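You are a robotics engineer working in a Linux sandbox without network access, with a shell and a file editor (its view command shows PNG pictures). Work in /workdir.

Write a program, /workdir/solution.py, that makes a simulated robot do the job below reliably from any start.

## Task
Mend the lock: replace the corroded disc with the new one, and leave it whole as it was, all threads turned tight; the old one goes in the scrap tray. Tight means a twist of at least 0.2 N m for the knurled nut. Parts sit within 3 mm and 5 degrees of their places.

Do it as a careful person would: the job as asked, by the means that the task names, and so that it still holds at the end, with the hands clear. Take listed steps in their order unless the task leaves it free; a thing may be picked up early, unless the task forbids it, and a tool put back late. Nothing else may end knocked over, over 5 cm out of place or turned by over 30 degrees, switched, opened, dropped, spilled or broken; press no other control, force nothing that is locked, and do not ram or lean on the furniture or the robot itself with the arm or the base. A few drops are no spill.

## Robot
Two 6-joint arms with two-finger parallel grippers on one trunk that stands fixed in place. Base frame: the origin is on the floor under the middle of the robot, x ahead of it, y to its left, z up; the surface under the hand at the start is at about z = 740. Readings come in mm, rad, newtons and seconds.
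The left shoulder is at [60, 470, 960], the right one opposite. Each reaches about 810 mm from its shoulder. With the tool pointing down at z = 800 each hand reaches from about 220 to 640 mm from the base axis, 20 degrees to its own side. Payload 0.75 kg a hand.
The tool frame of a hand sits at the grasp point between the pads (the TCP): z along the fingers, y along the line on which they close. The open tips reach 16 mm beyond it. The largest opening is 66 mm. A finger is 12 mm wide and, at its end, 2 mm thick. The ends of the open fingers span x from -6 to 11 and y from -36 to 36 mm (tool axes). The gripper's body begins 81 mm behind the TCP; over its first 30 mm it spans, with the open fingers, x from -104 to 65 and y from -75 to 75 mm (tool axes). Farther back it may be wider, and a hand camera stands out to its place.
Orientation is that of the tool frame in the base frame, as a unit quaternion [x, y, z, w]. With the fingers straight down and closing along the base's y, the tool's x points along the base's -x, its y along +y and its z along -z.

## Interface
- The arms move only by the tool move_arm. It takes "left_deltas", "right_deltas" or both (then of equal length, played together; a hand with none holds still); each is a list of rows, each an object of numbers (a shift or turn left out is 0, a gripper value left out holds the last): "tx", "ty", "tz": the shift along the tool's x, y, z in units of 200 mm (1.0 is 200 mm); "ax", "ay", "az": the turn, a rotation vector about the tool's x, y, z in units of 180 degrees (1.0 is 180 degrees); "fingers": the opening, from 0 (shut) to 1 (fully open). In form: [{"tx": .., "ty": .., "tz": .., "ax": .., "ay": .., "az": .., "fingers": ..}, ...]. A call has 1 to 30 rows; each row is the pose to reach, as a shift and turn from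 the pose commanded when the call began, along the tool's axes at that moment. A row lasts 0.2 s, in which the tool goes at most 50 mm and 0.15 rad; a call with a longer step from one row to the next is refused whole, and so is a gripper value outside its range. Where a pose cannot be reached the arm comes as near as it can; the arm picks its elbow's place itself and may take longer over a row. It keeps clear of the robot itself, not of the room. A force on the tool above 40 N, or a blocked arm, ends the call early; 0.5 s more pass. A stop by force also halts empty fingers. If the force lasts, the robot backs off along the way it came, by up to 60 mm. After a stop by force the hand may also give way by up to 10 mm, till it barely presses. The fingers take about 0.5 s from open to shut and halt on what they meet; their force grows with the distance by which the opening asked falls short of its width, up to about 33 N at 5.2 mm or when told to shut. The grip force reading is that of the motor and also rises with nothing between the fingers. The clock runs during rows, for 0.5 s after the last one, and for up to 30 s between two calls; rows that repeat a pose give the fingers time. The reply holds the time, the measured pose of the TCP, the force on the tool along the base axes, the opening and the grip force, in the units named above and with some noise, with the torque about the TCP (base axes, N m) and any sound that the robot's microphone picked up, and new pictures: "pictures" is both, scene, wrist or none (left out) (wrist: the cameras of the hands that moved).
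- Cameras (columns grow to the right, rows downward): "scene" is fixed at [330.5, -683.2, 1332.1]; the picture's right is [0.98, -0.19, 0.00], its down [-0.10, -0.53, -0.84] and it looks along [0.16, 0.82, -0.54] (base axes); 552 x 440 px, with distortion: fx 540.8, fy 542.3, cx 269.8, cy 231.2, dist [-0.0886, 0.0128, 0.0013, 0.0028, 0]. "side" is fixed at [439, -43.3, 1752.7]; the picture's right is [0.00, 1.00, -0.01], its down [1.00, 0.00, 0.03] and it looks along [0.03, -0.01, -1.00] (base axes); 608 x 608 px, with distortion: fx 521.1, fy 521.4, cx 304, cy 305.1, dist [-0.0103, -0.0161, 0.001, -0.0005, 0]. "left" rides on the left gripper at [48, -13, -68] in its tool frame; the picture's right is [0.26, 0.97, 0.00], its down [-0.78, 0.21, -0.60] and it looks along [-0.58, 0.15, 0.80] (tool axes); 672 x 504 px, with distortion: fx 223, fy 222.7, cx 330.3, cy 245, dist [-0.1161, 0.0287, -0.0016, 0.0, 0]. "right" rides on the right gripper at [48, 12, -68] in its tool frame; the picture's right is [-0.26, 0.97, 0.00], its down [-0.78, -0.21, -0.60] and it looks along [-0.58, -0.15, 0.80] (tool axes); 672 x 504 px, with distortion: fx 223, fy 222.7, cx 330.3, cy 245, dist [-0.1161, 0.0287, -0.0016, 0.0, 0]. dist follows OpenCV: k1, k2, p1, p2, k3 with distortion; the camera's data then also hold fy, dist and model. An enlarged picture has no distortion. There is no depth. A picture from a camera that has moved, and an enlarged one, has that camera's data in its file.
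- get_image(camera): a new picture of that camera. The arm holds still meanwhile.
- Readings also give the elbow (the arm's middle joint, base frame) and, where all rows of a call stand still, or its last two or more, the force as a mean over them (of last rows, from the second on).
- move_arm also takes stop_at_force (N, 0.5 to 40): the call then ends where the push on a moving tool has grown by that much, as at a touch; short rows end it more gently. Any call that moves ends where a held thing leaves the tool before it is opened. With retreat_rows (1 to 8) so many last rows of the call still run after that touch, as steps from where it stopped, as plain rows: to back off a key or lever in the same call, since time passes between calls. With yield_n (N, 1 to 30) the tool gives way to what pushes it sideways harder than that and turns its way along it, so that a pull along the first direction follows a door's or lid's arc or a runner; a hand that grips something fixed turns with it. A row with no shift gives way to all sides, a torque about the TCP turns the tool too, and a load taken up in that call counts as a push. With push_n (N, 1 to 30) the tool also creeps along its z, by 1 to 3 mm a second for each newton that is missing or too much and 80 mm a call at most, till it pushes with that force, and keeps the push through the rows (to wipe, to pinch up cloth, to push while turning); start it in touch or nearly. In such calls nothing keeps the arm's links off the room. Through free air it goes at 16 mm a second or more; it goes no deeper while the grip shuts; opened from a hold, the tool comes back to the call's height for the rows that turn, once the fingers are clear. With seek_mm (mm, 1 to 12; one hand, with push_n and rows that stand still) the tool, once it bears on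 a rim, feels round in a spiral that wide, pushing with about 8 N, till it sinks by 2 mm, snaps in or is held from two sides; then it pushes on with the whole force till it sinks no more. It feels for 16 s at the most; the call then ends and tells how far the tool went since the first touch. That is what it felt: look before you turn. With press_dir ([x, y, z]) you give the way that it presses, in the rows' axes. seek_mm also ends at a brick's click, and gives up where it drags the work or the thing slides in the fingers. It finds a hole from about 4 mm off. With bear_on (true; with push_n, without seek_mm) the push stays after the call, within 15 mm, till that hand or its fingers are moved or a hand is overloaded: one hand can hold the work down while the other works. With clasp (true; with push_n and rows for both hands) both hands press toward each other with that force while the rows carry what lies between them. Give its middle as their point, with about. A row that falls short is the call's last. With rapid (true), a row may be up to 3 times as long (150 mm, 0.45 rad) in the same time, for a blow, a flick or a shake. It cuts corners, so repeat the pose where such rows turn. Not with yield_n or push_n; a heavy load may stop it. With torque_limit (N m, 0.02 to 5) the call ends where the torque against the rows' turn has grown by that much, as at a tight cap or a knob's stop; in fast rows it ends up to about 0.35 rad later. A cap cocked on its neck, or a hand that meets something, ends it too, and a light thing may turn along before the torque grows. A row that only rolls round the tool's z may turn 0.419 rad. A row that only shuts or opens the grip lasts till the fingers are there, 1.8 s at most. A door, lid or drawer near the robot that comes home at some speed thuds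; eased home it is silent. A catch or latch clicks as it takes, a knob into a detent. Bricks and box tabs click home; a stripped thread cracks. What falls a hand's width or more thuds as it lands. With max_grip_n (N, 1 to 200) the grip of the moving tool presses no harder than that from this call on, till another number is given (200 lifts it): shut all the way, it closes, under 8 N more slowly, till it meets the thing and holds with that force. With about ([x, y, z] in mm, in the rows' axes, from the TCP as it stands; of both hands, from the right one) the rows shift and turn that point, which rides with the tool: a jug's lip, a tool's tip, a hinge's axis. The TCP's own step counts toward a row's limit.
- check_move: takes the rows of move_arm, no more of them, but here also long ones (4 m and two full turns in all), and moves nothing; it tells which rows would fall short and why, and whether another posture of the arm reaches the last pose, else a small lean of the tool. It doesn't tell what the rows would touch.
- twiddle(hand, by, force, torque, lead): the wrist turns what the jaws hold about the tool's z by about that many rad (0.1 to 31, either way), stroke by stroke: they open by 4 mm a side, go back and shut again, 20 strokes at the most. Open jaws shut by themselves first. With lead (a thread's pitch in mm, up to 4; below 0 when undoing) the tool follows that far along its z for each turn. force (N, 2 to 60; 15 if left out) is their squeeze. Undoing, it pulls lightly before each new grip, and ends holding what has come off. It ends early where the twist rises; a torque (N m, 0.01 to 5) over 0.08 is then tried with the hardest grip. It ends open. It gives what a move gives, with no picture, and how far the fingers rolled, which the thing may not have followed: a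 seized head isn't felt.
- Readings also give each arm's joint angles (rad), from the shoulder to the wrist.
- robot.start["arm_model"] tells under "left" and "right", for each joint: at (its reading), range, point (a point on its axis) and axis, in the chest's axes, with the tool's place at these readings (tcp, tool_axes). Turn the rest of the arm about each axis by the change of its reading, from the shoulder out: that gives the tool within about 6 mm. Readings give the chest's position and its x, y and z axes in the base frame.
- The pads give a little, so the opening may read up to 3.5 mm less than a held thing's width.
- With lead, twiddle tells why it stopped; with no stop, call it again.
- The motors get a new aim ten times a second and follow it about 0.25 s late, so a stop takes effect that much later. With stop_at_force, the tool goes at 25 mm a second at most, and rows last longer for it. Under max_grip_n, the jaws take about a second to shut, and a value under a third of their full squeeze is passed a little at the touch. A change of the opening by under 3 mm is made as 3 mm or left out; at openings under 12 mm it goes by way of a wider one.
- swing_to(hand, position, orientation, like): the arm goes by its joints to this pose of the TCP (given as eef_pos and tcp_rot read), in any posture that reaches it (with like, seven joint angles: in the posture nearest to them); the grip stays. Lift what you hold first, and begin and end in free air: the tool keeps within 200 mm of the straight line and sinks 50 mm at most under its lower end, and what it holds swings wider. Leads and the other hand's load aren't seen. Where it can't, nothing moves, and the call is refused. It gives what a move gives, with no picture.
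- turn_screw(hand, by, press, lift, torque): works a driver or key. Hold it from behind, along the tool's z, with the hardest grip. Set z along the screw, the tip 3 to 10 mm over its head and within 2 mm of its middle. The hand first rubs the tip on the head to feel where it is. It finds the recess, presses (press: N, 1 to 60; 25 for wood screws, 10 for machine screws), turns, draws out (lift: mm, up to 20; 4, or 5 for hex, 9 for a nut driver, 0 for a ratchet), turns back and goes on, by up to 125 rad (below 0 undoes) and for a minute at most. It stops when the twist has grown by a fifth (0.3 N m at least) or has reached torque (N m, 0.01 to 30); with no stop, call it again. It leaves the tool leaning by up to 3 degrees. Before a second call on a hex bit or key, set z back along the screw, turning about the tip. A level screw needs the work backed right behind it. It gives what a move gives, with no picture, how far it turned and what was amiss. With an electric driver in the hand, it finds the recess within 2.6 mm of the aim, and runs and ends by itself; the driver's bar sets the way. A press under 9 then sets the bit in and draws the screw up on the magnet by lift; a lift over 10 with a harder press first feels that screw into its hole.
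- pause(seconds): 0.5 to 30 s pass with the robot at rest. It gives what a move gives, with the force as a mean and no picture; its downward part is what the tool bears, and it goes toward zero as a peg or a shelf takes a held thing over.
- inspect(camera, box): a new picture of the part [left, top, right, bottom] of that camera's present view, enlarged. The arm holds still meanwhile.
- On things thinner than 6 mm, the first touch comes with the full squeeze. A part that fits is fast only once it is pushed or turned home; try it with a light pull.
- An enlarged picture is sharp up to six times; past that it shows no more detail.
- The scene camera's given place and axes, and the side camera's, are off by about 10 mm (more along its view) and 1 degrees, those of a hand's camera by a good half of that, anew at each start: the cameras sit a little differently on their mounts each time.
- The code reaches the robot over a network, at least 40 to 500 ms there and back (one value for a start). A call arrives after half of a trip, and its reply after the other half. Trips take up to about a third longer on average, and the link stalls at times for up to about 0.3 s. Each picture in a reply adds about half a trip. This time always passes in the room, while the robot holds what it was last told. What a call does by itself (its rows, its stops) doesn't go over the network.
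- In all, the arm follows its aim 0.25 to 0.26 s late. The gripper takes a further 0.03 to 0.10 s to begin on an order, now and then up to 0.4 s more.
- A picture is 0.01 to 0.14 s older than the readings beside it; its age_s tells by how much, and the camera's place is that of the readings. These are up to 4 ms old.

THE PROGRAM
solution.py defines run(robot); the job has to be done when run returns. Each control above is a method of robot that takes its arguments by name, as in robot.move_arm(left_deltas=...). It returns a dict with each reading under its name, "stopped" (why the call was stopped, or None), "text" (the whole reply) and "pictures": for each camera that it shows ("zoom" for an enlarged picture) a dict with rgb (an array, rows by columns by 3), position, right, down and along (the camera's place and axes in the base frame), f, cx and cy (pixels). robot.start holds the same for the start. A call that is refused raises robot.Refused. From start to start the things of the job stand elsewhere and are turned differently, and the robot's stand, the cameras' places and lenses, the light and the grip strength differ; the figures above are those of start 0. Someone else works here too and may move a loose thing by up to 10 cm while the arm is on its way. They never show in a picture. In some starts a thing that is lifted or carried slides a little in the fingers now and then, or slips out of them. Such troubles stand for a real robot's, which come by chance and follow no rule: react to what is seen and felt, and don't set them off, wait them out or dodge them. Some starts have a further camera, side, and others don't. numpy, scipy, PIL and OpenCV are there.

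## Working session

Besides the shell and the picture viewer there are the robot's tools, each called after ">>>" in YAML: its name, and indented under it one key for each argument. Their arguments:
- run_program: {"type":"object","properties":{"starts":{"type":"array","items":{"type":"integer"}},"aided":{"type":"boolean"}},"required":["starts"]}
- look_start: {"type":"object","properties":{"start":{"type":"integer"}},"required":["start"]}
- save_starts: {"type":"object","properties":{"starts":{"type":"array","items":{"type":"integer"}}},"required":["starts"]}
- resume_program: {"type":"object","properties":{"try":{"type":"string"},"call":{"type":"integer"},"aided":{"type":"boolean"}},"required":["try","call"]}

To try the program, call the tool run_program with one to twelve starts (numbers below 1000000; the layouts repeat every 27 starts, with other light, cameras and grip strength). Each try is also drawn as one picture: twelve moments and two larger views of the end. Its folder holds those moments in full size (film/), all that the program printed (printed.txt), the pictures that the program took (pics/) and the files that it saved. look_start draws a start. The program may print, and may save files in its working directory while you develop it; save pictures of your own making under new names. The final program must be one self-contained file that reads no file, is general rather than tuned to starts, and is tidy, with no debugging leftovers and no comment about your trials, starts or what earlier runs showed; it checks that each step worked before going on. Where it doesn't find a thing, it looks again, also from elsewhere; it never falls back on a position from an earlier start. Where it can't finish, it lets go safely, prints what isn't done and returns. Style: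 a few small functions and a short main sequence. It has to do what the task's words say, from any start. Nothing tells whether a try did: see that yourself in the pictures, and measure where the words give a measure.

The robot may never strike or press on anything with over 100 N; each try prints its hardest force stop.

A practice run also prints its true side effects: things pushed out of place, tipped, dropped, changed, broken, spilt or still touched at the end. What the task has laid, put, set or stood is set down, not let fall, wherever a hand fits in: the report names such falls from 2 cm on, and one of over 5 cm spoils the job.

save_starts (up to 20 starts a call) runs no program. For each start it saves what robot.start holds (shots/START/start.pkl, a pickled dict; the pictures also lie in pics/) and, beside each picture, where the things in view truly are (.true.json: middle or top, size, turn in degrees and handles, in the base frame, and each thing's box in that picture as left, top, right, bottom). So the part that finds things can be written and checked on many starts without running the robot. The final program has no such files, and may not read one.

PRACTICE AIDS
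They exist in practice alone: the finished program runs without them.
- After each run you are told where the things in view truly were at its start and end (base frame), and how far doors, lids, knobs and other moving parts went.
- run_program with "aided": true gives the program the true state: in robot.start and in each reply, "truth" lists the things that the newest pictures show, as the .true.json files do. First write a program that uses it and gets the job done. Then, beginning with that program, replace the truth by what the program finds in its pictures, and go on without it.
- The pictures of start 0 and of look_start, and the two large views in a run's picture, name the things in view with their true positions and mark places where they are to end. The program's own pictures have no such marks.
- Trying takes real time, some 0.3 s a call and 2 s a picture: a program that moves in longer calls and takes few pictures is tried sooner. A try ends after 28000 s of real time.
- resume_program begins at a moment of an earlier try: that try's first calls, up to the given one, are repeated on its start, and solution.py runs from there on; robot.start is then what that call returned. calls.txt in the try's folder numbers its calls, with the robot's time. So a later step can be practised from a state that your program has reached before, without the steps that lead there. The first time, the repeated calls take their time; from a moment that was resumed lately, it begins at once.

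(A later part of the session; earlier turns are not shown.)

```bash
cd /workdir; cat src/job.py
```

```text
TIGHT = 0.4
# Shifts (mm, mm, rad) by which a part is tried on its pin again where it has caught on the tip.
DITHERS = [(0, 0, 0)] * 3 + [(1.2 * np.cos(a), 1.2 * np.sin(a), 0.008 * np.sin(2.5 * a)) for a in np.arange(6) * 2.4]


def close_on(hand, part):
    hand.grip(0)
    if not part.kind.width - 5.5 < hand.opening < part.kind.width + 1.5:
        raise Trouble(f"the fingers did not close on the {part.kind.name}")
    hand.part, hand.load = part, inverse(hand.now) @ part.place
    hand.load[1, 3] = 0


def let_go(hand, rise=22):
    opening, hand.part = hand.part.kind.opening, None
    hand.grip(opening)
    hand.move(raised(hand.now, rise + 8), pace=8, free=False)
    hand.move(raised(hand.now, -6), pace=8)


def lift(bench, hand):
    """Lifts what the hand has taken straight up, and sees that it has come along."""
    hand.move(raised(hand.now, 32), pace=5, free=False)
    bench.rise(hand)
    hand.part.fitted = False
    hand.see_load()


def set_down(hand, place):
    part, goal = hand.part, place @ inverse(hand.load)
    hand.move(raised(goal, 9), pace=12)
    hand.lower(raised(goal, -14))
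    lies = hand.now @ hand.load
    part.place = upright((*lies[:2, 3], place[2, 3]), yaw_of(lies))
    SAY('set down', part.kind.name, gap(place, lies)[:3], hand.force)  # DEV
    hand.move(raised(hand.now, -1), free=False)
    let_go(hand)


def park(bench, hand):
    """Sets what the hand holds down on the table, where that is seen to be bare."""
    for _ in range(4):
        place = bench.parking_place(hand)
        bench.travel(hand, place @ inverse(hand.load))
        near = distances(place) < hand.part.kind.size[0] + 18
        taken = near & (cv2.medianBlur(votes([bench.chart(hand)], *BARE), 5) < 0)
        if taken.sum() < 12:
            hand.see_load()
            return set_down(hand, place)
        SAY('TAKEN', taken.sum())  # DEV
        bench.bare &= ~taken
    raise Trouble(f"there is no bare place for the {hand.part.kind.name}")


def table_grasp(bench, part):
    """How to take a loose part: as it goes on the lock, where that can be done."""
    obstacles = bench.obstacles(part)
    if part is not bench.old_disc:
        hand, grasp = bench.fitting(part)
        if bench.effort(hand, part.place @ grasp, part.kind.opening, obstacles) < 8:
            return hand, grasp
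    return bench.best_grasp(part.kind, part.place, COVER.headings if part.kind is COVER else KNOB.headings, obstacles)


def pick_up(bench, part):
    """Takes a part from the table, following it where it has moved. Returns the hand and the grasp."""
    for _ in range(6):
        hand, grasp = table_grasp(bench, part)
        bench.travel(hand, part.place @ grasp, part.kind.opening)
        over = hand.now
        if not bench.pick_out(part, [bench.chart(hand)], within=130, least=0.2 if part.kind.oblong else 0.45):
            bench.search(part)
            continue
        if np.linalg.norm(gap(over, part.place @ grasp)[:2]) > 25:
            continue
        hand.move(raised(part.place @ grasp, 28))
        if not bench.examine(hand, part, 8):
            bench.search(part)
            continue
        if abs(gap(hand.now, part.place @ grasp)[5]) > 0.2:
            continue
        if np.isinf(bench.effort(hand, part.place @ grasp, part.kind.opening, bench.obstacles(part))):
            continue
        hand.move(part.place @ grasp, pace=7)
        if np.linalg.norm(gap(hand.now, part.place @ grasp)[:3]) > 2:
            hand.move(part.place @ grasp)
        SAY('landed', gap(part.place @ grasp, hand.now)[:3])  # DEV
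        close_on(hand, part)
        lift(bench, hand)
        return hand, grasp
    raise Trouble(f"the {part.kind.name} can't be taken")


def fetch(bench, part):
    """Gets a part into the hand that puts it on, setting it down anew where it lies badly for that."""
    for _ in range(3):
        hand, grasp = pick_up(bench, part)
        if grasp is bench.fitting(part)[1]:
            return hand
        park(bench, hand)
    raise Trouble(f"the {part.kind.name} can't be taken the right way")


def on_seat(bench, hand, part):
    """Looks from close above whether a part is on its pin, and measures it."""
    bench.sight(hand, part)
    last = gap(bench.seat(part), part.place)
    part.place = bench.seat(part) @ upright(UP * np.clip(last[2], 0, part.kind.rest), last[5])
    return bench.examine(hand, part, 6) and np.linalg.norm(gap(bench.seat(part), part.place)[:2]) < 4


def grip_on_lock(bench, part):
    """Takes hold of a part on its pin. Returns the hand, or None where the part is not there."""
    hand, grasp = bench.fitting(part)
    goal = bench.seat(part) @ grasp
    bench.travel(hand, goal, part.kind.opening)
    bench.sight(hand, part, rough=True)
    hand.move(raised(goal, 24), pace=12)
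    if not on_seat(bench, hand, part):
        part.fitted = False
        return None
    goal = raised(goal, max(0, gap(bench.seat(part), part.place)[2]))
    for _ in range(3):
        hand.move(goal, pace=7)
        bench.sight(hand, part)
        if np.linalg.norm(gap(hand.now, goal)[:3]) < 2.2:
            break
    SAY('landed', gap(goal, hand.now)[:3])  # DEV
    part.error = hand.error
    close_on(hand, part)
    return hand


def off_seat(bench, hand):
    """How far the held part is from its seat, as seen. The cover hides the lock, so there the joints tell."""
    if hand.part.kind is not COVER:
        bench.sight(hand, hand.part)
    hand.see_load()
    off = gap(bench.seat(hand.part), hand.now @ hand.load)
    SAY('off seat', off[:3], np.degrees(off[3:]), hand.force, TRUTH(hand))  # DEV
    return off


def nut_poses(bench, hand, height):
    """The two ends of the longest stroke that the hand can give the nut, and the rise of the nut in it."""
    middle, grasp = raised(bench.seat(bench.nut), height), bench.fitting(bench.nut)[1]
    for roll in STROKES:
        ends = [middle @ upright((0, 0, 0), way * roll) @ grasp for way in (-1, 1)]
        if np.isfinite([hand.strain(end) for end in ends]).all():
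            return ends, roll / np.pi
    raise Trouble("the hand can't turn the nut")


def spin_nut(bench, hand, height, travel, force):
    """Turns the nut stroke by stroke till it should have risen or sunk this far. Returns its height as seen."""
    way = int(np.sign(travel))
    while travel * way > 0:
        ends, rise = nut_poses(bench, hand, height)
        start, end = ends[::way]
        hand.grip(NUT.opening)
        hand.move(start, spin=0.22, rapid=True)
        hand.grip(0, force)
        hand.move(raised(end, way * rise - 0.5), spin=0.2, rapid=True, free=False)
        height, travel = np.clip(height + way * rise, 0, NUT.rest), travel - way * rise
        SAY('stroke', round(height, 1), gap(end, hand.now)[:3], hand.opening, hand.torque[2], TRUTH(hand))  # DEV
    hand.load = inverse(hand.now) @ raised(bench.seat(bench.nut), height)
    error = hand.error
    height, hand.error = off_seat(bench, hand)[2], error
    bench.nut.place = raised(bench.seat(bench.nut), height)
    return height


def unscrew(bench, hand):
    height = gap(bench.seat(bench.nut), bench.nut.place)[2]
    for _ in range(4):
        height = spin_nut(bench, hand, np.clip(height, 0, NUT.rest), max(NUT.rest - height, 0) + 0.6, 200)
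        if height > NUT.rest - 1:
            held = hand.now
            hand.move(raised(held, 10), pace=4, free=False)
            SAY('trial lift', gap(held, hand.now)[:3], hand.force)  # DEV
            if hand.now[2, 3] > held[2, 3] + 5.5:
                hand.load = hand.load @ upright((0, 0, 0), hand.twist(held) - hand.twist(bench.seat(bench.nut) @ bench.fitting(bench.nut)[1]))
                return
            hand.move(held, free=False)
    raise Trouble("the nut does not come off")


def tighten(bench, hand):
    """Turns the nut on with the hardest grip, a little at a time. Tells whether it has become tight."""
    start = bench.seat(bench.nut) @ upright((0, 0, 0), 0.45) @ bench.fitting(bench.nut)[1]
    hand.grip(NUT.opening)
    hand.move(start, spin=0.22, rapid=True)
    hand.grip(0)
    for _ in range(36):
        hand.send([hand.aim + (0, 0, 0, 0, 0, 0.03)])
        SAY('tighten', hand.torque[2], round((hand.aim - hand.joints)[5] * 1e3), hand.opening)  # DEV
        if hand.torque[2] > TIGHT and hand.aim[5] - hand.joints[5] > 0.03:
            hand.send([np.r_[hand.aim[:5], hand.joints[5]]])
            return True
    return False


def screw_down(bench, hand, height):
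    for _ in range(4):
        before, height = height, spin_nut(bench, hand, np.clip(height, 0, NUT.rest), -max(height, 0.5) - 0.2, 8)
        if height < 1 and tighten(bench, hand):
            return
        if height > max(before - 0.5, 2):
            break
    raise Trouble("the nut does not run down tight")


def press_home(hand):
    """Presses a knob down harder and harder till it snaps in. Tells whether it did."""
    easy = hand.aim
    for _ in range(12):
        hand.push_down(5)
        SAY('press', hand.force, 'snap' in hand.text)  # DEV
        snapped = "snap" in hand.text
        if snapped or hand.force[2] > 31:
            break
    hand.send(np.linspace(hand.aim, easy, 4)[1:])
    return snapped


def slide_on(bench, hand):
    """Lowers the held part over its pin as far as it goes by itself. Returns its height over the seat."""
    part, kind, aside = hand.part, hand.part.kind, np.zeros(3)

    def goal(height, shift=(0, 0, 0)):
        return pose(aside) @ bench.seat(part) @ upright((*shift[:2], height), shift[2]) @ inverse(hand.load)

    for shift in DITHERS:
        hand.move(goal(kind.catch + 20), pace=8, free=False)
        hand.move(goal(kind.catch + 12), pace=8)
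        off_seat(bench, hand)
        hand.move(goal(kind.catch + 4, shift), pace=4)
        hand.lower(goal(kind.rest - 5, shift))
        off = off_seat(bench, hand)
        if off[2] < kind.catch - 3:
            part.fitted, part.place, aside = True, hand.now @ hand.load, np.zeros(3)
            hand.lower(goal(kind.rest - 3))
            if off[2] > kind.rest + 1.5 or abs(off[5]) > 0.03:
                off = off_seat(bench, hand)
            if off[2] < kind.rest + 2.5:
                return off[2]
            part.fitted = False
        aside[:2] = np.clip(aside[:2] - 0.5 * (off[:2] - carried(bench.lock, shift)[:2] + bench.lock[:2, 3]), -1.5, 1.5)
    raise Trouble(f"the {kind.name} does not go on its pin")


def take_off(bench, part):
    """Gets a part off the lock, or from where it has fallen. Returns the hand that holds it."""
    hand = grip_on_lock(bench, part) if part.fitted else None
    if hand is None:
        return pick_up(bench, part)[0]
    if part.kind is NUT:
        unscrew(bench, hand)
    lift(bench, hand)
    return hand


def set_aside(bench, part):
    park(bench, take_off(bench, part))


def put_on(bench, part):
    """Puts a part on the lock, makes it fast, and sees that it sits as it should."""
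    if part.fitted:
        set_aside(bench, part)
    hand = fetch(bench, part)
    bench.travel(hand, bench.seat(part) @ inverse(hand.load))
    if part.kind is COVER:
        hand.error = part.error
    else:
        bench.sight(hand, part, rough=True)
    height, snapped = slide_on(bench, hand), False
    if part.kind is NUT:
        screw_down(bench, hand, height)
    if part.kind is KNOB:
        snapped = press_home(hand)
    let_go(hand)
    there = on_seat(bench, hand, part)
    off = gap(bench.seat(part), part.place)
    SAY('CHECK', part.kind.name, there, off[:3], np.degrees(off[5]).round(1), snapped)  # DEV
    loose = part.kind is KNOB and not snapped and off[2] > 0.6
    if not there or loose or off[2] > 2 or (part.kind.key is not None and abs(off[5]) > np.radians(3.5)):
        raise Trouble(f"the {part.kind.name} does not sit right")


def tell_discs(bench):
    """Tells the corroded disc from the sound ones: it is green."""
    middle = bench.discs[1]
    hand, grasp = bench.fitting(middle)
    bench.travel(hand, raised(bench.seat(middle) @ grasp, 80), DISC.opening)
    bench.sight(hand, middle, rough=True)
    view = hand.look(carried(bench.seat(middle), block(25, 70, 0, 12)))
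    greens = []
    for part in bench.discs:
        points = carried(inverse(hand.eye) @ bench.seat(part), drum((11, 9)))
        clear = ~hidden(points, hand.fingers())
        colours = view.sample(view.pixels(points)[None])[0, clear]
        greens.append(np.median(np.log(colours[:, 1] / colours[:, 0])) if clear.sum() > 8 else -1)
    SAY('greens', np.array(greens))  # DEV
    if max(greens) < np.median(greens) + 0.15:
        raise Trouble("none of the discs looks corroded")
    bench.old_disc = bench.discs[np.argmax(greens)]
    bench.old_disc.kind, bench.new_disc.offset = OLD_DISC, bench.old_disc.offset


def scrap(bench):
    """Lays the corroded disc in the middle of the tray."""
    part, tray = bench.old_disc, bench.tray
    hand = take_off(bench, part)
    for _ in range(5):
        places = [raised(tray.place, TRAY_FLOOR) @ upright((0, 0, 0), yaw) for yaw in np.radians(np.arange(0, 360, 10))]
        efforts = [bench.effort(hand, place @ inverse(hand.load), DISC.opening, bench.obstacles(tray)) for place in places]
        if np.isinf(min(efforts)):
            raise Trouble(f"the {hand.side} hand does not reach the tray")
        place = places[np.argmin(efforts)]
        bench.travel(hand, raised(place @ inverse(hand.load), 120))
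        if not bench.pick_out(tray, [bench.chart(hand)], least=0.3):
            bench.search(tray)
        elif np.linalg.norm(gap(place, tray.place)[:2]) < 20:
            break
    else:
        raise Trouble("the tray does not stay in view")
    place[:2, 3] = tray.place[:2, 3]
    hand.see_load()
    set_down(hand, place)
    bench.rise(hand)
    if not bench.pick_out(part, [bench.chart(hand)], within=40, ground=["red"], least=0.6):
        raise Trouble("the corroded disc is not in the tray")


def recover(bench):
    """After a step has gone wrong: leaves every part on the lock or the table, and the hands empty and clear."""
    for hand in bench.hands:
        part = hand.part
        if part is not None:
            lies = hand.now @ hand.load
            off = gap(bench.seat(part), lies)
            part.fitted = np.linalg.norm(off[:2]) < 12 and (part.fitted or not hand.holding)
            part.place = lies if part.fitted else upright((*lies[:2, 3], bench.table), yaw_of(lies))
            if part.fitted or not hand.holding:
                hand.part = None
        if hand is bench.busy or hand.adrift:
            if hand.part is None:
                hand.grip(max(hand.opening + 8, DISC.opening))
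            hand.move(raised(bench.aloft(hand.now), 20 * hand.adrift), pace=10, free=False)
            if hand.adrift:
                hand.swing(hand.joints + hand.lead.mean(0))
            if hand.part is not None:
                park(bench, hand)


def persist(bench, step, *things):
    """Tries a step several times. Returns None once it has worked, or else what went wrong last."""
    trouble = None
    for _ in range(6):
        try:
            if trouble is not None:
                recover(bench)
            step(bench, *things)
            return None
        except Trouble as error:
            trouble = error
            SAY('TROUBLE', error)  # DEV
    return trouble


def leave(bench):
    recover(bench)
    for hand in bench.hands:
        bench.rest(hand)


def run(robot):
    bench = Bench(robot)
    steps = [("ready the hands", Bench.wake), ("find the lock, the tray and the new disc", Bench.survey),
             *[(f"take off knob {k + 1}", set_aside, knob) for k, knob in enumerate(bench.knobs)],
             ("take off the nut", set_aside, bench.nut), ("take off the cover", set_aside, bench.cover),
             ("find the corroded disc", tell_discs), ("lay the corroded disc in the tray", scrap),
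             ("put on the new disc", put_on, bench.new_disc), ("put on the cover", put_on, bench.cover),
             ("screw the nut tight", put_on, bench.nut),
             *[(f"press on knob {k + 1}", put_on, knob) for k, knob in enumerate(bench.knobs)]]
    for count, (_, step, *things) in enumerate(steps):
        if STEP(bench, count, steps): continue  # DEV
        trouble = persist(bench, step, *things)
        if trouble is not None:
            print(f"Gave up: {trouble}. Not done: " + "; ".join(name for name, *_ in steps[count:]) + ".")
            break
    else:
        print("The lock is mended.")
    trouble = persist(bench, leave)
    if trouble is not None:
        print(f"Not done: take the hands away ({trouble}).")
```

```bash
cd /workdir; cat src/bench.py
```

```text
TABLE_GUESS = 740.0
CRUISE = 96.0
PLINTH = Solid([(x, y, z) for x in (-200, 180) for y in (-650, 650) for z in (700, 850)])
# Places of the left hand (fingertips, heading, lean); those of the right one mirror them.
RESTS = (((290, 390, 880), 0.0, 0.0), ((260, 260, 900), -0.6, 0.0), ((330, 470, 900), 0.3, 0.0))
LOOKOUTS = (((430, 130, 1030), -0.3, 0.2), ((330, 210, 1030), -0.3, 0.0))
MORE_LOOKOUTS = (((480, 330, 1030), 0.0, 0.25), ((360, 50, 1030), -0.5, 0.1), ((300, 420, 1030), 0.0, 0.0))
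LEANS = np.arange(0.1, 0.66, 0.05)
STROKES = np.arange(1.2, 0.45, -0.1)


def station(hand, place, heading, lean):
    side = 1 if hand.side == "left" else -1
    return leaning(np.multiply(place, (1, side, 1)), side * heading, lean)


class Thing:
    """A loose thing, or a part of the lock with its seat there. Fitted means that it is on its pin."""

    def __init__(self, kind, *offset):
        self.kind, self.offset, self.fitted = kind, np.array(offset, float), bool(offset)
        self.place = self.fitting = self.error = None


class Bench:
    """What is known of the table, the lock and the hands, and the ways to find it out."""

    def __init__(self, robot):
        self.hands = [Hand(robot, side) for side in ("left", "right")]
        self.knobs = [Thing(KNOB, 0, y, KNOB_SEAT) for y in SPINDLES]
        self.discs = [Thing(DISC, 0, y, DISC_SEAT) for y in SPINDLES]
        self.nut, self.cover = Thing(NUT, 0, STUD, NUT_SEAT), Thing(COVER, 0, 0, COVER_SEAT)
        self.new_disc, self.tray = Thing(NEW_DISC), Thing(TRAY)
        self.old_disc = self.lock = self.bare = self.busy = None
        self.table = TABLE_GUESS

    def things(self):
        return [*self.knobs, *self.discs, self.nut, self.cover, self.new_disc, self.tray]

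    def lying_about(self, but=None):
        held = [but] + [hand.part for hand in self.hands]
        return [thing for thing in self.things() if not thing.fitted and thing.place is not None and thing not in held]

    def seat(self, part):
        return self.lock @ pose(part.offset)

    def lock_solids(self, but=None):
        """The lock as it shows now."""
        shut = self.cover.fitted and but is not self.cover
        solids = [WOOD, SHUT] if shut else [WOOD, PLATE, FENCE]
        for y in SPINDLES:
            solids += shifted(PIN, (0, y, 0))
        for part in [*self.knobs, self.nut] if shut else [*self.discs, self.new_disc]:
            if part.fitted and part is not but:
                solids += shifted(part.kind.body[:3], part.offset)
        return solids

    def obstacles(self, but=None):
        """Plain solids round all that stands on the table, in the room's frame."""
        tall = Solid(block(27, 104, 0, 68 if self.cover.fitted else 46))
        bodies = [(solid, self.lock) for solid in (WOOD, TABS, tall, Solid(block(4, 80, 0, 64)))]
        bodies += [(thing.kind.bulk(), thing.place) for thing in self.lying_about(but)]
        return [PLINTH] + [Solid(carried(place, solid.corners)) for solid, place in bodies]

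    def aloft(self, goal):
        return raised(goal, max(0.0, self.table + CRUISE - goal[2, 3]))

    def rise(self, hand, pace=15):
        if hand.now[2, 3] < self.table + CRUISE - 8:
            hand.move(self.aloft(hand.now), pace=pace, free=False)

    def travel(self, hand, goal, opening=None):
        """Takes the hand, high over all things, to above this pose; the other hand makes way."""
        if self.busy not in (None, hand):
            self.rest(self.busy)
        self.busy = hand
        self.rise(hand)
        start, end = hand.now, self.aloft(goal)
        roll = hand.twist(end) - hand.twist(start) + yaw_of(hand.swivel(start).T @ hand.swivel(end))
        halfway = pose((start[:3, 3] + end[:3, 3]) / 2, turn(UP * roll / 2) @ start[:3, :3])
        hand.move(*[halfway] * int(abs(roll) > 2), end, opening=opening, pace=25 if hand.part else 35, spin=0.12)

    def rest(self, hand):
        self.travel(hand, station(hand, *RESTS[0]))
        self.busy = None

    def wake(self):
        """Brings the hands to rest and has each camera find its fingers."""
        for hand in self.hands:
            for rest in RESTS:
                hand.swing(hand.joints_for(station(hand, *rest), hand.joints) + hand.lead.mean(0))
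                if hand.find_fingers():
                    break
            else:
                raise Trouble(f"the {hand.side} camera does not see its fingers")

    def lock_in_view(self, hand, view):
        """The hand's pose in the frame of the whole lock, or None where that does not show."""
        guesses = list(knob_rows(chart(view, hand.eye, hand.fingers(), self.table + 60), self.table))
        for guess in guesses:
            close = hand.look(carried(guess, block(60, 160, 0, 68)))
            seen, share = fit(close, inverse(hand.eye) @ guess, matcher(close, self.lock_solids(), hand.fingers()),
                              [20] * 3 + [0.08] * 3, (20, 14, 10, 6, 4, 3), (0, 0, 50))
            SAY('lock in view', hand.side, round(share, 2))  # DEV
            if share > 0.7:
                return inverse(seen) @ hand.mount
        return None

    def survey(self):
        """Looks over the table with both hands: finds the lock, the bare table, the tray and the new disc."""
        pictures, sightings = [], {}
        for hand in self.hands:
            for count, lookout in enumerate(LOOKOUTS + MORE_LOOKOUTS):
                if count >= len(LOOKOUTS) and hand in sightings:
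                    break
                self.travel(hand, station(hand, *lookout))
                pictures.append((hand, hand.read, hand.look()))
                found = None if hand in sightings else self.lock_in_view(hand, pictures[-1][2])
                if found is not None:
                    sightings[hand] = (hand.read, found)
        if not sightings:
            raise Trouble("the lock is not to be seen")
        probes = [(0, -60, 0), (0, 0, 0), (0, 60, 0)]
        self.lock = levelled(*(np.vstack([carried(pair[k], probes) for pair in sightings.values()]) for k in (1, 0)))
        self.table = self.lock[2, 3]
        for hand, (read, found) in sightings.items():
            hand.correct(self.lock @ found, read)
        charts = [chart(view, hand.truly(read) @ inverse(hand.mount), hand.fingers(), self.table + 8)
                  for hand, read, view in pictures]
        self.bare = cv2.medianBlur(votes(charts, *BARE), 5) > 0
        for part in self.things():
            if part.fitted:
                part.place = self.seat(part)
            elif not self.pick_out(part, charts):
                self.search(part)
        SAY('lock', self.lock[:3, 3], np.degrees(yaw_of(self.lock)), 'disc', self.new_disc.place[:3, 3], 'tray', self.tray.place[:3, 3])  # DEV

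    def chart(self, hand):
        return chart(hand.look(), hand.eye, hand.in_the_way(), self.table + 8)

    def pick_out(self, thing, charts, within=np.inf, ground=BARE, least=0.5):
        """Looks for a thing on these charts, best where it was last; tells whether it is there."""
        last = thing.place
        handicap = np.zeros(CELLS.shape[:2]) if last is None else distances(last) / 1000 + 9 * (distances(last) > within)
        for other in self.lying_about(thing):
            handicap += 9 * (distances(other.place) < 25) * (other.kind.colour == thing.kind.colour)
        merits, yaws = np.swapaxes([likeness(names, thing.kind, ground) for names in charts], 0, 1)
        best = np.unravel_index((merits - handicap).argmax(), merits.shape)
        SAY('pick out', thing.kind.name, round(merits[best], 2), CELLS[best[1:]], 'was', None if last is None else last[:2, 3])  # DEV
        if merits[best] < least or handicap[best[1:]] > 5:
            return False
        yaw = 0.0 if last is None else yaw_of(last)
        if thing.kind.oblong:
            yaw += wrapped(2 * (yaws[best] - yaw)) / 2
        thing.place = upright((*CELLS[best[1:]], self.table), yaw)
        return True

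    def search(self, thing):
        """Looks for a thing from one lookout after another, with the nearer hand first."""
        near = (0, 0, 0) if thing.place is None else thing.place[:3, 3]
        hands = sorted(self.hands, key=lambda hand: np.linalg.norm(hand.shoulder - near))
        for lookouts, hand in itertools.product((LOOKOUTS, MORE_LOOKOUTS), hands):
            for lookout in lookouts:
                self.travel(hand, station(hand, *lookout))
                if self.pick_out(thing, [self.chart(hand)]):
                    return
        raise Trouble(f"the {thing.kind.name} is not to be seen")

    def sight(self, hand, part, rough=False):
        """Corrects the hand's idea of where it is, from a picture of the lock round this part's seat."""
        pivot = (0, part.offset[1], 60)
        view = hand.look(np.vstack([carried(self.lock @ pose(pivot), block(45, 60, -30, 8)),
                                    carried(hand.now, block(18, 18, -8))]))
        solids, others = self.lock_solids(hand.part), hand.in_the_way()
        match = matcher(view, solids, others, 50 if SHUT in solids else None)
        start = inverse(hand.eye) @ self.lock
        for reach in (0, 12, 24)[rough:]:
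            shifts = lattice((reach, reach, 0.7 * reach), max(1.5, reach / 10))
            seen, _ = best_shift(view, start, outline(solids, start, others), shifts, 4)
            seen, share = (fit(view, seen, match, [10] * 3 + [0.06] * 3, (14, 10, 6, 4, 3), pivot) if reach
                           else fit(view, seen, match, [3] * 3 + [0.015] * 3, (10, 6, 4, 3), pivot))
            NOTE_SIGHT(self, hand, view, seen, share, match, reach)  # DEV
            if share > 0.5:
                return hand.correct(self.lock @ inverse(seen) @ hand.mount, hand.read)
        raise Trouble("the lock does not look as it should")

    def examine(self, hand, part, reach):
        """Measures where a part lies, from close by; tells whether it is there."""
        kind = part.kind
        view = hand.look(carried(part.place, block(*np.minimum(kind.size[:2], 45) + reach + 5, 0, kind.size[2])))
        others = hand.fingers() + [(self.lock_solids(part), inverse(hand.eye) @ self.lock)] * (kind is not COVER)
        seen, share, clear = fit_part(view, inverse(hand.eye) @ part.place, kind, others, reach, 0.03)
        NOTE_PART(hand, part, view, seen, share, clear, others)  # DEV
        if share < 0.55:
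            return False
        found = hand.eye @ seen
        part.place = upright(found[:3, 3], yaw_of(found))
        return True

    def effort(self, hand, goal, opening, obstacles):
        """How awkward and how cramped a pose of the hand is; infinite where it won't do."""
        strain = hand.strain(self.aloft(goal))
        if np.isinf(strain) or not obstacles:
            return strain
        room = min(solid.distance(carried(goal, hull(opening))) for solid in obstacles)
        return strain + (max(0, 20 - room) / 7) ** 2 if room > 2 else np.inf

    def best_grasp(self, kind, place, headings, obstacles=(), rolls=()):
        """The hand, and its pose on a thing, with which that is easiest to take and to turn by these angles."""
        options = []
        for hand, heading, lean in itertools.product(self.hands, headings, LEANS):
            grasp = leaning((0, 0, kind.hold), np.radians(heading), lean)
            effort = self.effort(hand, place @ grasp, kind.opening, obstacles) + (lean / 0.3) ** 2
            effort += sum(hand.strain(place @ upright((0, 0, 0), roll) @ grasp) / 4 for roll in rolls)
            options.append((effort, hand, grasp))
        effort, hand, grasp = min(options, key=lambda option: option[0])
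        SAY('grasp', kind.name, hand.side, round(effort, 1), np.degrees(yaw_of(-place @ grasp)).round(), np.arccos(-grasp[2, 2]).round(2))  # DEV
        if np.isinf(effort):
            raise Trouble(f"no hand gets at the {kind.name}")
        return hand, grasp

    def fitting(self, part):
        """The hand and the grasp with which a part comes off the lock and goes on it."""
        if part.fitting is None:
            rolls = (-0.9, 0.9) if part.kind is NUT else ()
            part.fitting = self.best_grasp(part.kind, self.seat(part), part.kind.headings, rolls=rolls)
        return part.fitting

    def parking_place(self, hand):
        """A bare place near by for what the hand holds, from which it can also be taken for the lock."""
        part = hand.part
        uses = [(hand, inverse(hand.load))] + [self.fitting(part)] * (part is not self.old_disc)
        obstacles = self.obstacles()
        taken = ~self.bare
        for solid in obstacles:
            corners = (solid.corners[:, :2] - CELLS[0, 0])[:, ::-1] / CELL
            taken = cv2.fillConvexPoly(taken.astype(np.uint8), cv2.convexHull(corners.astype(np.int32)), 1)
        room = cv2.distanceTransform(1 - taken, cv2.DIST_L2, 5) * CELL - part.kind.size[0]
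        spine = np.linspace(-1, 1, 7) * (part.kind.size[1] - part.kind.size[0])
        costs = distances(hand.now) / 80 + (np.maximum(50 - room, 0) / 12) ** 2 + 99 * (room < 22)
        best = (np.inf, None)
        for row, column in sorted(np.argwhere(costs[::6, ::6] < 99) * 6, key=lambda cell: costs[tuple(cell)]):
            if costs[row, column] > best[0]:
                break
            for yaw in yaw_of(self.lock) + np.radians(np.arange(0, 360, 20)):
                place = upright((*CELLS[row, column], self.table), yaw)
                cells = (carried(place, np.outer(spine, (0, 1, 0)))[:, :2] - CELLS[0, 0]) / CELL
                least = room[tuple(np.clip(cells.astype(int), 0, np.array(room.shape) - 1).T)].min()
                cost = costs[row, column] + (max(40 - least, 0) / 12) ** 2 if least >= 22 else np.inf
                for user, grasp in uses:
                    if cost < best[0]:
                        cost += self.effort(user, place @ grasp, part.kind.opening, obstacles) / 2
                best = min(best, (cost, place), key=lambda option: option[0])
        if best[1] is None:
            raise Trouble(f"there is no room for the {part.kind.name}")
        SAY('park', part.kind.name, round(best[0], 1), best[1][:3, 3], np.degrees(yaw_of(best[1])).round())  # DEV
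        return best[1]
```

```bash
cd /workdir; cat src/geo.py src/edges.py src/marks.py
```

```text
import itertools
from dataclasses import dataclass, replace

import cv2
import numpy as np
from scipy.optimize import least_squares
from scipy.spatial import ConvexHull
from scipy.spatial.transform import Rotation

UP = np.array([0.0, 0.0, 1.0])


def pose(place=(0, 0, 0), axes=np.eye(3)):
    matrix = np.eye(4)
    matrix[:3, :3], matrix[:3, 3] = axes, place
    return matrix


def turn(vector):
    return Rotation.from_rotvec(vector).as_matrix()


def upright(place, yaw=0.0):
    return pose(place, turn(UP * yaw))


def yaw_of(matrix):
    return np.arctan2(matrix[1, 0], matrix[0, 0])


def wrapped(angle):
    return (angle + np.pi) % (2 * np.pi) - np.pi


def raised(place, height):
    return pose(UP * height) @ place


def nudge(step):
    return pose(step[:3], turn(step[3:6]))


def inverse(matrix):
    return np.linalg.inv(matrix)


def carried(matrix, points):
    return np.asarray(points, float) @ matrix[:3, :3].T + matrix[:3, 3]


def gap(start, end):
    """Shift and turn, along the room's axes, from one pose to another."""
    twist = Rotation.from_matrix(end[:3, :3] @ start[:3, :3].T).as_rotvec()
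    return np.r_[end[:3, 3] - start[:3, 3], twist]


def between(start, end, share):
    step = gap(start, end) * share
    return pose(start[:3, 3] + step[:3], turn(step[3:]) @ start[:3, :3])


def unit(vectors):
    return vectors / np.maximum(np.linalg.norm(vectors, axis=-1, keepdims=True), 1e-9)


class View:
    """A picture with its lens; points are given in the camera's frame."""

    def __init__(self, picture):
        self.rgb = np.asarray(picture["rgb"])
        self.focal = np.array([picture["f"], picture.get("fy", picture["f"])], float)
        self.centre = np.array([picture["cx"], picture["cy"]], float)
        self.dist = np.array(picture.get("dist", [0] * 5), float)
        axes = np.array([picture["right"], picture["down"], picture["along"]], float).T
        self.read = pose(picture["position"], Rotation.from_matrix(axes).as_matrix())
        self.size = np.array(self.rgb.shape[1::-1])
        self.tone = cv2.GaussianBlur(np.sqrt(self.rgb.astype(np.float32) + 8) * 16, (0, 0), 0.9)

    def pixels(self, points):
        flat = points[..., :2] / np.maximum(points[..., 2:], 1.0)
        x, y = flat[..., 0], flat[..., 1]
        k1, k2, p1, p2, _ = self.dist
        r2 = np.minimum(x * x + y * y, 9.0)
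        radial = 1 + r2 * (k1 + k2 * r2)
        bent = np.stack([x * radial + 2 * p1 * x * y + p2 * (r2 + 2 * x * x),
                         y * radial + 2 * p2 * x * y + p1 * (r2 + 2 * y * y)], -1)
        return bent * self.focal + self.centre

    def rays(self, pixels):
        pixels = np.asarray(pixels, float).reshape(-1, 2)
        rays = np.c_[(pixels - self.centre) / self.focal, np.ones(len(pixels))]
        for _ in range(20):
            rays[:, :2] += 0.8 * (pixels - self.pixels(rays * 100)) / self.focal
        return rays

    def shows(self, pixels, margin=2):
        return ((pixels > margin) & (pixels < self.size - 1 - margin)).all(-1)

    def sample(self, pixels, image=None):
        image = self.tone if image is None else image
        grid = pixels.reshape(-1, pixels.shape[-2], 2).astype(np.float32)
        found = cv2.remap(image, grid, None, cv2.INTER_LINEAR, borderMode=cv2.BORDER_REPLICATE)
        return found.reshape(pixels.shape[:-1] + image.shape[2:])


ANY, WARM, COOL, DARK, DULL = (0, 0), (1, 0), (-1, 0), (0, -1), (-1, -0.3)


def line(start, end, spacing, cue):
    """Points along an edge: place, direction, and how the inside differs (warmth, brightness)."""
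    length = np.linalg.norm(end - start)
    count = max(1, round(length / spacing))
    share = (np.arange(count)[:, None] + 0.5) / count
    return np.c_[start + share * (end - start), np.tile([*(end - start) / length, *cue], (count, 1))]


class Solid:
    """A convex body. It hides what lies behind it and, given a cue, lends its outline to a fit."""

    def __init__(self, corners, cue=None, spacing=2.0, opaque=True):
        self.corners, self.cue, self.spacing, self.opaque = np.array(corners, float), cue, spacing, opaque
        hull = ConvexHull(self.corners)
        self.planes = np.unique(hull.equations.round(6), axis=0)
        self.facets = hull.equations
        self.seams = np.array([(a, b, *np.delete(hull.simplices[a], k))
                               for a, others in enumerate(hull.neighbors) for k, b in enumerate(others) if a < b])

    def outline(self, eye):
        facing = self.facets[:, :3] @ eye + self.facets[:, 3] > 0
        edges = [np.zeros((0, 8))]
        for _, _, i, j in self.seams[facing[self.seams[:, 0]] != facing[self.seams[:, 1]]]:
            a, b = self.corners[i], self.corners[j]
            if np.cross(a - eye, b - eye) @ (self.corners.mean(0) - eye) < 0:
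                a, b = b, a
            edges.append(line(a, b, self.spacing, self.cue))
        return np.vstack(edges)

    def distance(self, points):
        return (points @ self.planes[:, :3].T + self.planes[:, 3]).max(1).min()

    def hides(self, eye, points):
        slope = (points - eye) @ self.planes[:, :3].T
        cross = -(self.planes[:, :3] @ eye + self.planes[:, 3]) / np.where(np.abs(slope) < 1e-9, 1e-9, slope)
        enter = np.where(slope < 0, cross, 0).max(1)
        leave = np.where(slope >= 0, cross, np.inf).min(1)
        return (enter < leave) & (enter < 1 - 0.3 / np.linalg.norm(points - eye, axis=1))


def block(half_x, half_y, *levels):
    """Corners of a box; a level is a height, or a height and how far the sides are drawn in there."""
    levels = [level if np.ndim(level) else (level, 0) for level in levels]
    return [(a * (half_x - inset), b * (half_y - inset), z) for a in (-1, 1) for b in (-1, 1) for z, inset in levels]


def drum(*rings, y=0.0, count=40):
    """Corners of a turned part from its rings (radius, height)."""
    angles = np.arange(count) * 2 * np.pi / count
    return [(r * np.cos(a), y + r * np.sin(a), z) for r, z in rings for a in angles]


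def hidden(points, others):
    """Which points (camera's frame) lie behind other things, each given as (solids, pose)."""
    blocked = np.zeros(len(points), bool)
    for solids, seen in others:
        back = inverse(seen)
        for solid in solids:
            if solid.opaque:
                blocked |= solid.hides(back[:3, 3], carried(back, points))
    return blocked


def outline(solids, seen, others=()):
    """The edges of a thing that show in this pose, in the thing's frame."""
    eye = inverse(seen)[:3, 3]
    edges = []
    for solid in solids:
        if solid.cue is not None:
            own = solid.outline(eye)
            rest = [([other for other in solids if other is not solid], seen), *others]
            points = carried(seen, own[:, :3])
            edges.append(own[~hidden(points, rest) & (points[:, 2] > 10)])
    return np.vstack(edges)


def across(view, seen, edges):
    """Where edges lie in the picture, and the direction out of the thing."""
    spots = view.pixels(carried(seen, edges[:, :3]))
    along = unit(view.pixels(carried(seen, edges[:, :3] + 0.1 * edges[:, 3:6])) - spots)
    return spots, along[:, ::-1] * [1, -1]


def agreement(inner, outer, cues):
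    """From -1 to 1: how well the colours on the two sides of edges differ in the way of their cues."""
    def traits(tone):
        return np.stack([(tone[..., 0] - tone[..., 2]) / tone.sum(-1) * 25, np.log(tone.sum(-1)) * 5], -1)

    change = traits(inner) - traits(outer)
    told = np.abs(cues).sum(-1) > 0
    return np.clip(np.where(told, (change * cues).sum(-1), np.abs(change).sum(-1)), -1, 1)


def edge_offsets(view, spots, normals, cues, reach):
    """How far out from each spot the nearest edge of the right kind lies, and how clear it is."""
    steps = np.arange(-reach - 3, reach + 4.0)
    tracks = spots[:, None] + steps[None, :, None] * normals[:, None]
    sideways = normals[:, None, ::-1] * [1, -1]
    profile = sum(view.sample(tracks + k * sideways) for k in (-2.0, 0.0, 2.0)) / 3
    change = np.linalg.norm(profile[:, 3:-1] - profile[:, 1:-3], axis=2) / 2
    before, here, after = change[:, :-2], change[:, 1:-1], change[:, 2:]
    clear = np.maximum(agreement(profile[:, :-6], profile[:, 6:], cues[:, None]), 0) * np.minimum(here / 5, 1)
    clear *= (here >= before) & (here > after) & (clear > 0.15)
    best = (clear * here ** 0.25 * np.exp(-(steps[3:-3] / reach) ** 2)).argmax(1)
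    a, b, c, clear = (values[np.arange(len(spots)), best] for values in (before, here, after, clear))
    return steps[3:-3][best] + np.clip(0.5 * (a - c) / np.minimum(a - 2 * b + c, -1e-6), -0.5, 0.5), clear


def edge_matches(view, seen, edges, reach):
    """Rows of: point on the thing, pixel that it should lie on, direction in which that counts, trust."""
    spots, normals = across(view, seen, edges)
    shown = view.shows(spots, 5)
    if not shown.any():
        return np.zeros((0, 8))
    edges, spots, normals = edges[shown], spots[shown], normals[shown]
    offsets, clear = edge_offsets(view, spots, normals, edges[:, 6:], reach)
    return np.c_[edges[:, :3], spots + offsets[:, None] * normals, normals, clear]


def misses(view, seen, matches):
    return ((view.pixels(carried(seen, matches[:, :3])) - matches[:, 3:5]) * matches[:, 5:7]).sum(1)


def fit(view, start, match, leeway, reaches, pivot=(0, 0, 0)):
    """Move a thing's pose (in the camera's frame) till it lies on what match(pose, reach) finds.

    leeway says how far the start may be wrong (mm and rad, about the pivot, along the thing's axes).
    Returns the pose and the share of the thing's features that were found where they belong.
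    """
    def moved(step):
        return start @ pose(pivot) @ nudge(step) @ pose(np.negative(pivot))

    step, share, firmness = np.zeros(6), 0.0, np.array(leeway, float) ** -2
    for reach in reaches:
        matches = match(moved(step), reach)
        if len(matches) < 10:
            return start, 0.0
        miss, scale = misses(view, moved(step), matches), max(0.7, reach / 3)
        slopes = np.array([(misses(view, moved(step + probe), matches) - miss) / probe.max()
                           for probe in np.diag([1e-2] * 3 + [1e-4] * 3)]).T
        change = np.zeros(6)
        for widen in (3, 2, 1.5, 1, 1, 1, 1, 1):
            weight = matches[:, 7] / (1 + ((miss + slopes @ change) / (widen * scale)) ** 2) ** 2 / (2 * scale ** 2)
            change = -np.linalg.solve(slopes.T @ (slopes * weight[:, None]) + np.diag(firmness),
                                      slopes.T @ (weight * miss) + firmness * step)
        step = step + change
        share = np.mean((matches[:, 7] > 0) & (np.abs(misses(view, moved(step), matches)) < 1.5))
    return moved(step), share


def best_shift(view, start, edges, shifts, width):
    """The pose, of these shifts along the thing's axes, at which its edges agree best with the picture."""
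    if len(edges) < 10:
        return start, 0.0
    edges = edges[::1 + len(edges) // 200]
    _, normals = across(view, start, edges)
    spots = view.pixels(carried(start, edges[:, :3]) + (shifts @ start[:3, :3].T)[:, None])
    merit = agreement(view.sample(spots - width * normals), view.sample(spots + width * normals), edges[:, 6:])
    merit = (merit * view.shows(spots)).mean(1)
    return start @ pose(shifts[merit.argmax()]), merit.max()


def lattice(reach, spacing):
    spans = [np.arange(-(r // spacing), r // spacing + 1) * spacing for r in reach]
    return np.stack(np.meshgrid(*spans, indexing="ij"), -1).reshape(-1, 3)


SPINDLES = (72.0, 26.0, -20.0)
STUD = -74.0
NUMERALS = np.array([(x, y + spindle, area) for spindle in SPINDLES for x, y, area in
                     ((18.0, 0.15, 14.0), (6.05, -17.2, 25.5), (-14.1, -12.05, 25.8), (-16.0, 8.95, 26.2))])


def flattened(view, seen, half_x, half_y, height, scale):
    """The picture as it would look from straight above, on a level plane of the thing."""
    x, y = np.meshgrid(np.arange(-half_x, half_x, 1 / scale), np.arange(-half_y, half_y, 1 / scale), indexing="ij")
    points = np.stack([x, y, np.full_like(x, height)], -1)
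    spots = view.pixels(carried(seen, points))
    return view.sample(spots, view.rgb).astype(np.float32), points, view.shows(spots)


def numeral_matches(view, seen, height, others, reach):
    """Matches for the white numerals on the cover, whose top lies at this height."""
    flat, points, shown = flattened(view, seen, 36, 110, height, 4)
    pale = flat.min(2)
    ground = cv2.morphologyEx(pale, cv2.MORPH_OPEN, np.ones((17, 17), np.uint8))
    peak = cv2.dilate(pale, np.ones((13, 13), np.uint8))
    ink = (pale > (ground + peak) / 2) & (peak > ground + 35) & (peak > 1.5 * ground) & shown
    _, _, stats, middles = cv2.connectedComponentsWithStats(ink.astype(np.uint8))
    middles, areas = middles[1:, ::-1] / 4 + points[0, 0, :2], stats[1:, 4] / 16
    patches = carried(seen, [(x + a, y + b, height) for x, y, _ in NUMERALS for a in (-4, 0, 4) for b in (-3, 0, 3)])
    clear = (~hidden(patches, others) & view.shows(view.pixels(patches), 4)).reshape(len(NUMERALS), -1).all(1)
    offsets = middles[None] - NUMERALS[:, None, :2]
    alike = np.abs(np.log(areas[None] / NUMERALS[:, 2:])) < 0.5
    printed, found = np.nonzero(alike & clear[:, None] & (np.linalg.norm(offsets, axis=2) < reach))
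    offsets = offsets[printed, found]
    apart = np.linalg.norm(offsets[:, None] - offsets, axis=2)
    votes = np.exp(-(apart / 3) ** 2).sum(1) - np.linalg.norm(offsets, axis=1) / 50
    return np.array([(*NUMERALS[printed[k], :2], height, *view.pixels(carried(seen, [*middles[found[k]], height])),
                      *direction, 12.0)
                     for k in range(len(votes)) if apart[votes.argmax(), k] < 4
                     for direction in np.eye(2)]).reshape(-1, 8)


def finger_edges(opening):
    """The outline of both fingertips in the hand's frame, whose origin lies midway between the tips."""
    edges = []
    for side in (-1, 1):
        near, far, outer = np.array([(5, 0, 0), (-4.9, 0, 0), (5, 1.55, 0)])
        corners = [far + [-6.4, 1.66, -18], far, near, outer, outer + [3.5, 8.0, -18]]
        corners = [(corner + [0, opening / 2 + 0.1, 0]) * [1, side, 1] for corner in corners]
        edges += [line(*(corners[k], corners[k + 1])[::side], 0.8, DARK) for k in (0, 1, 3)]
    return np.vstack(edges)


FINGERS = [Solid([(x, side * y, z) for z, xs, ys in ((1, (6, -6), (-0.7, 3)), (-74, (21, -33), (3, 38)))
                  for x in xs for y in ys]) for side in (-1, 1)]


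def fingers_in_view(hand, opening):
    """The fingers as things that hide others; hand is the hand's pose in the camera's frame."""
    return [([finger], hand @ pose((0, side * opening / 2, 0))) for finger, side in zip(FINGERS, (-1, 1))]
```

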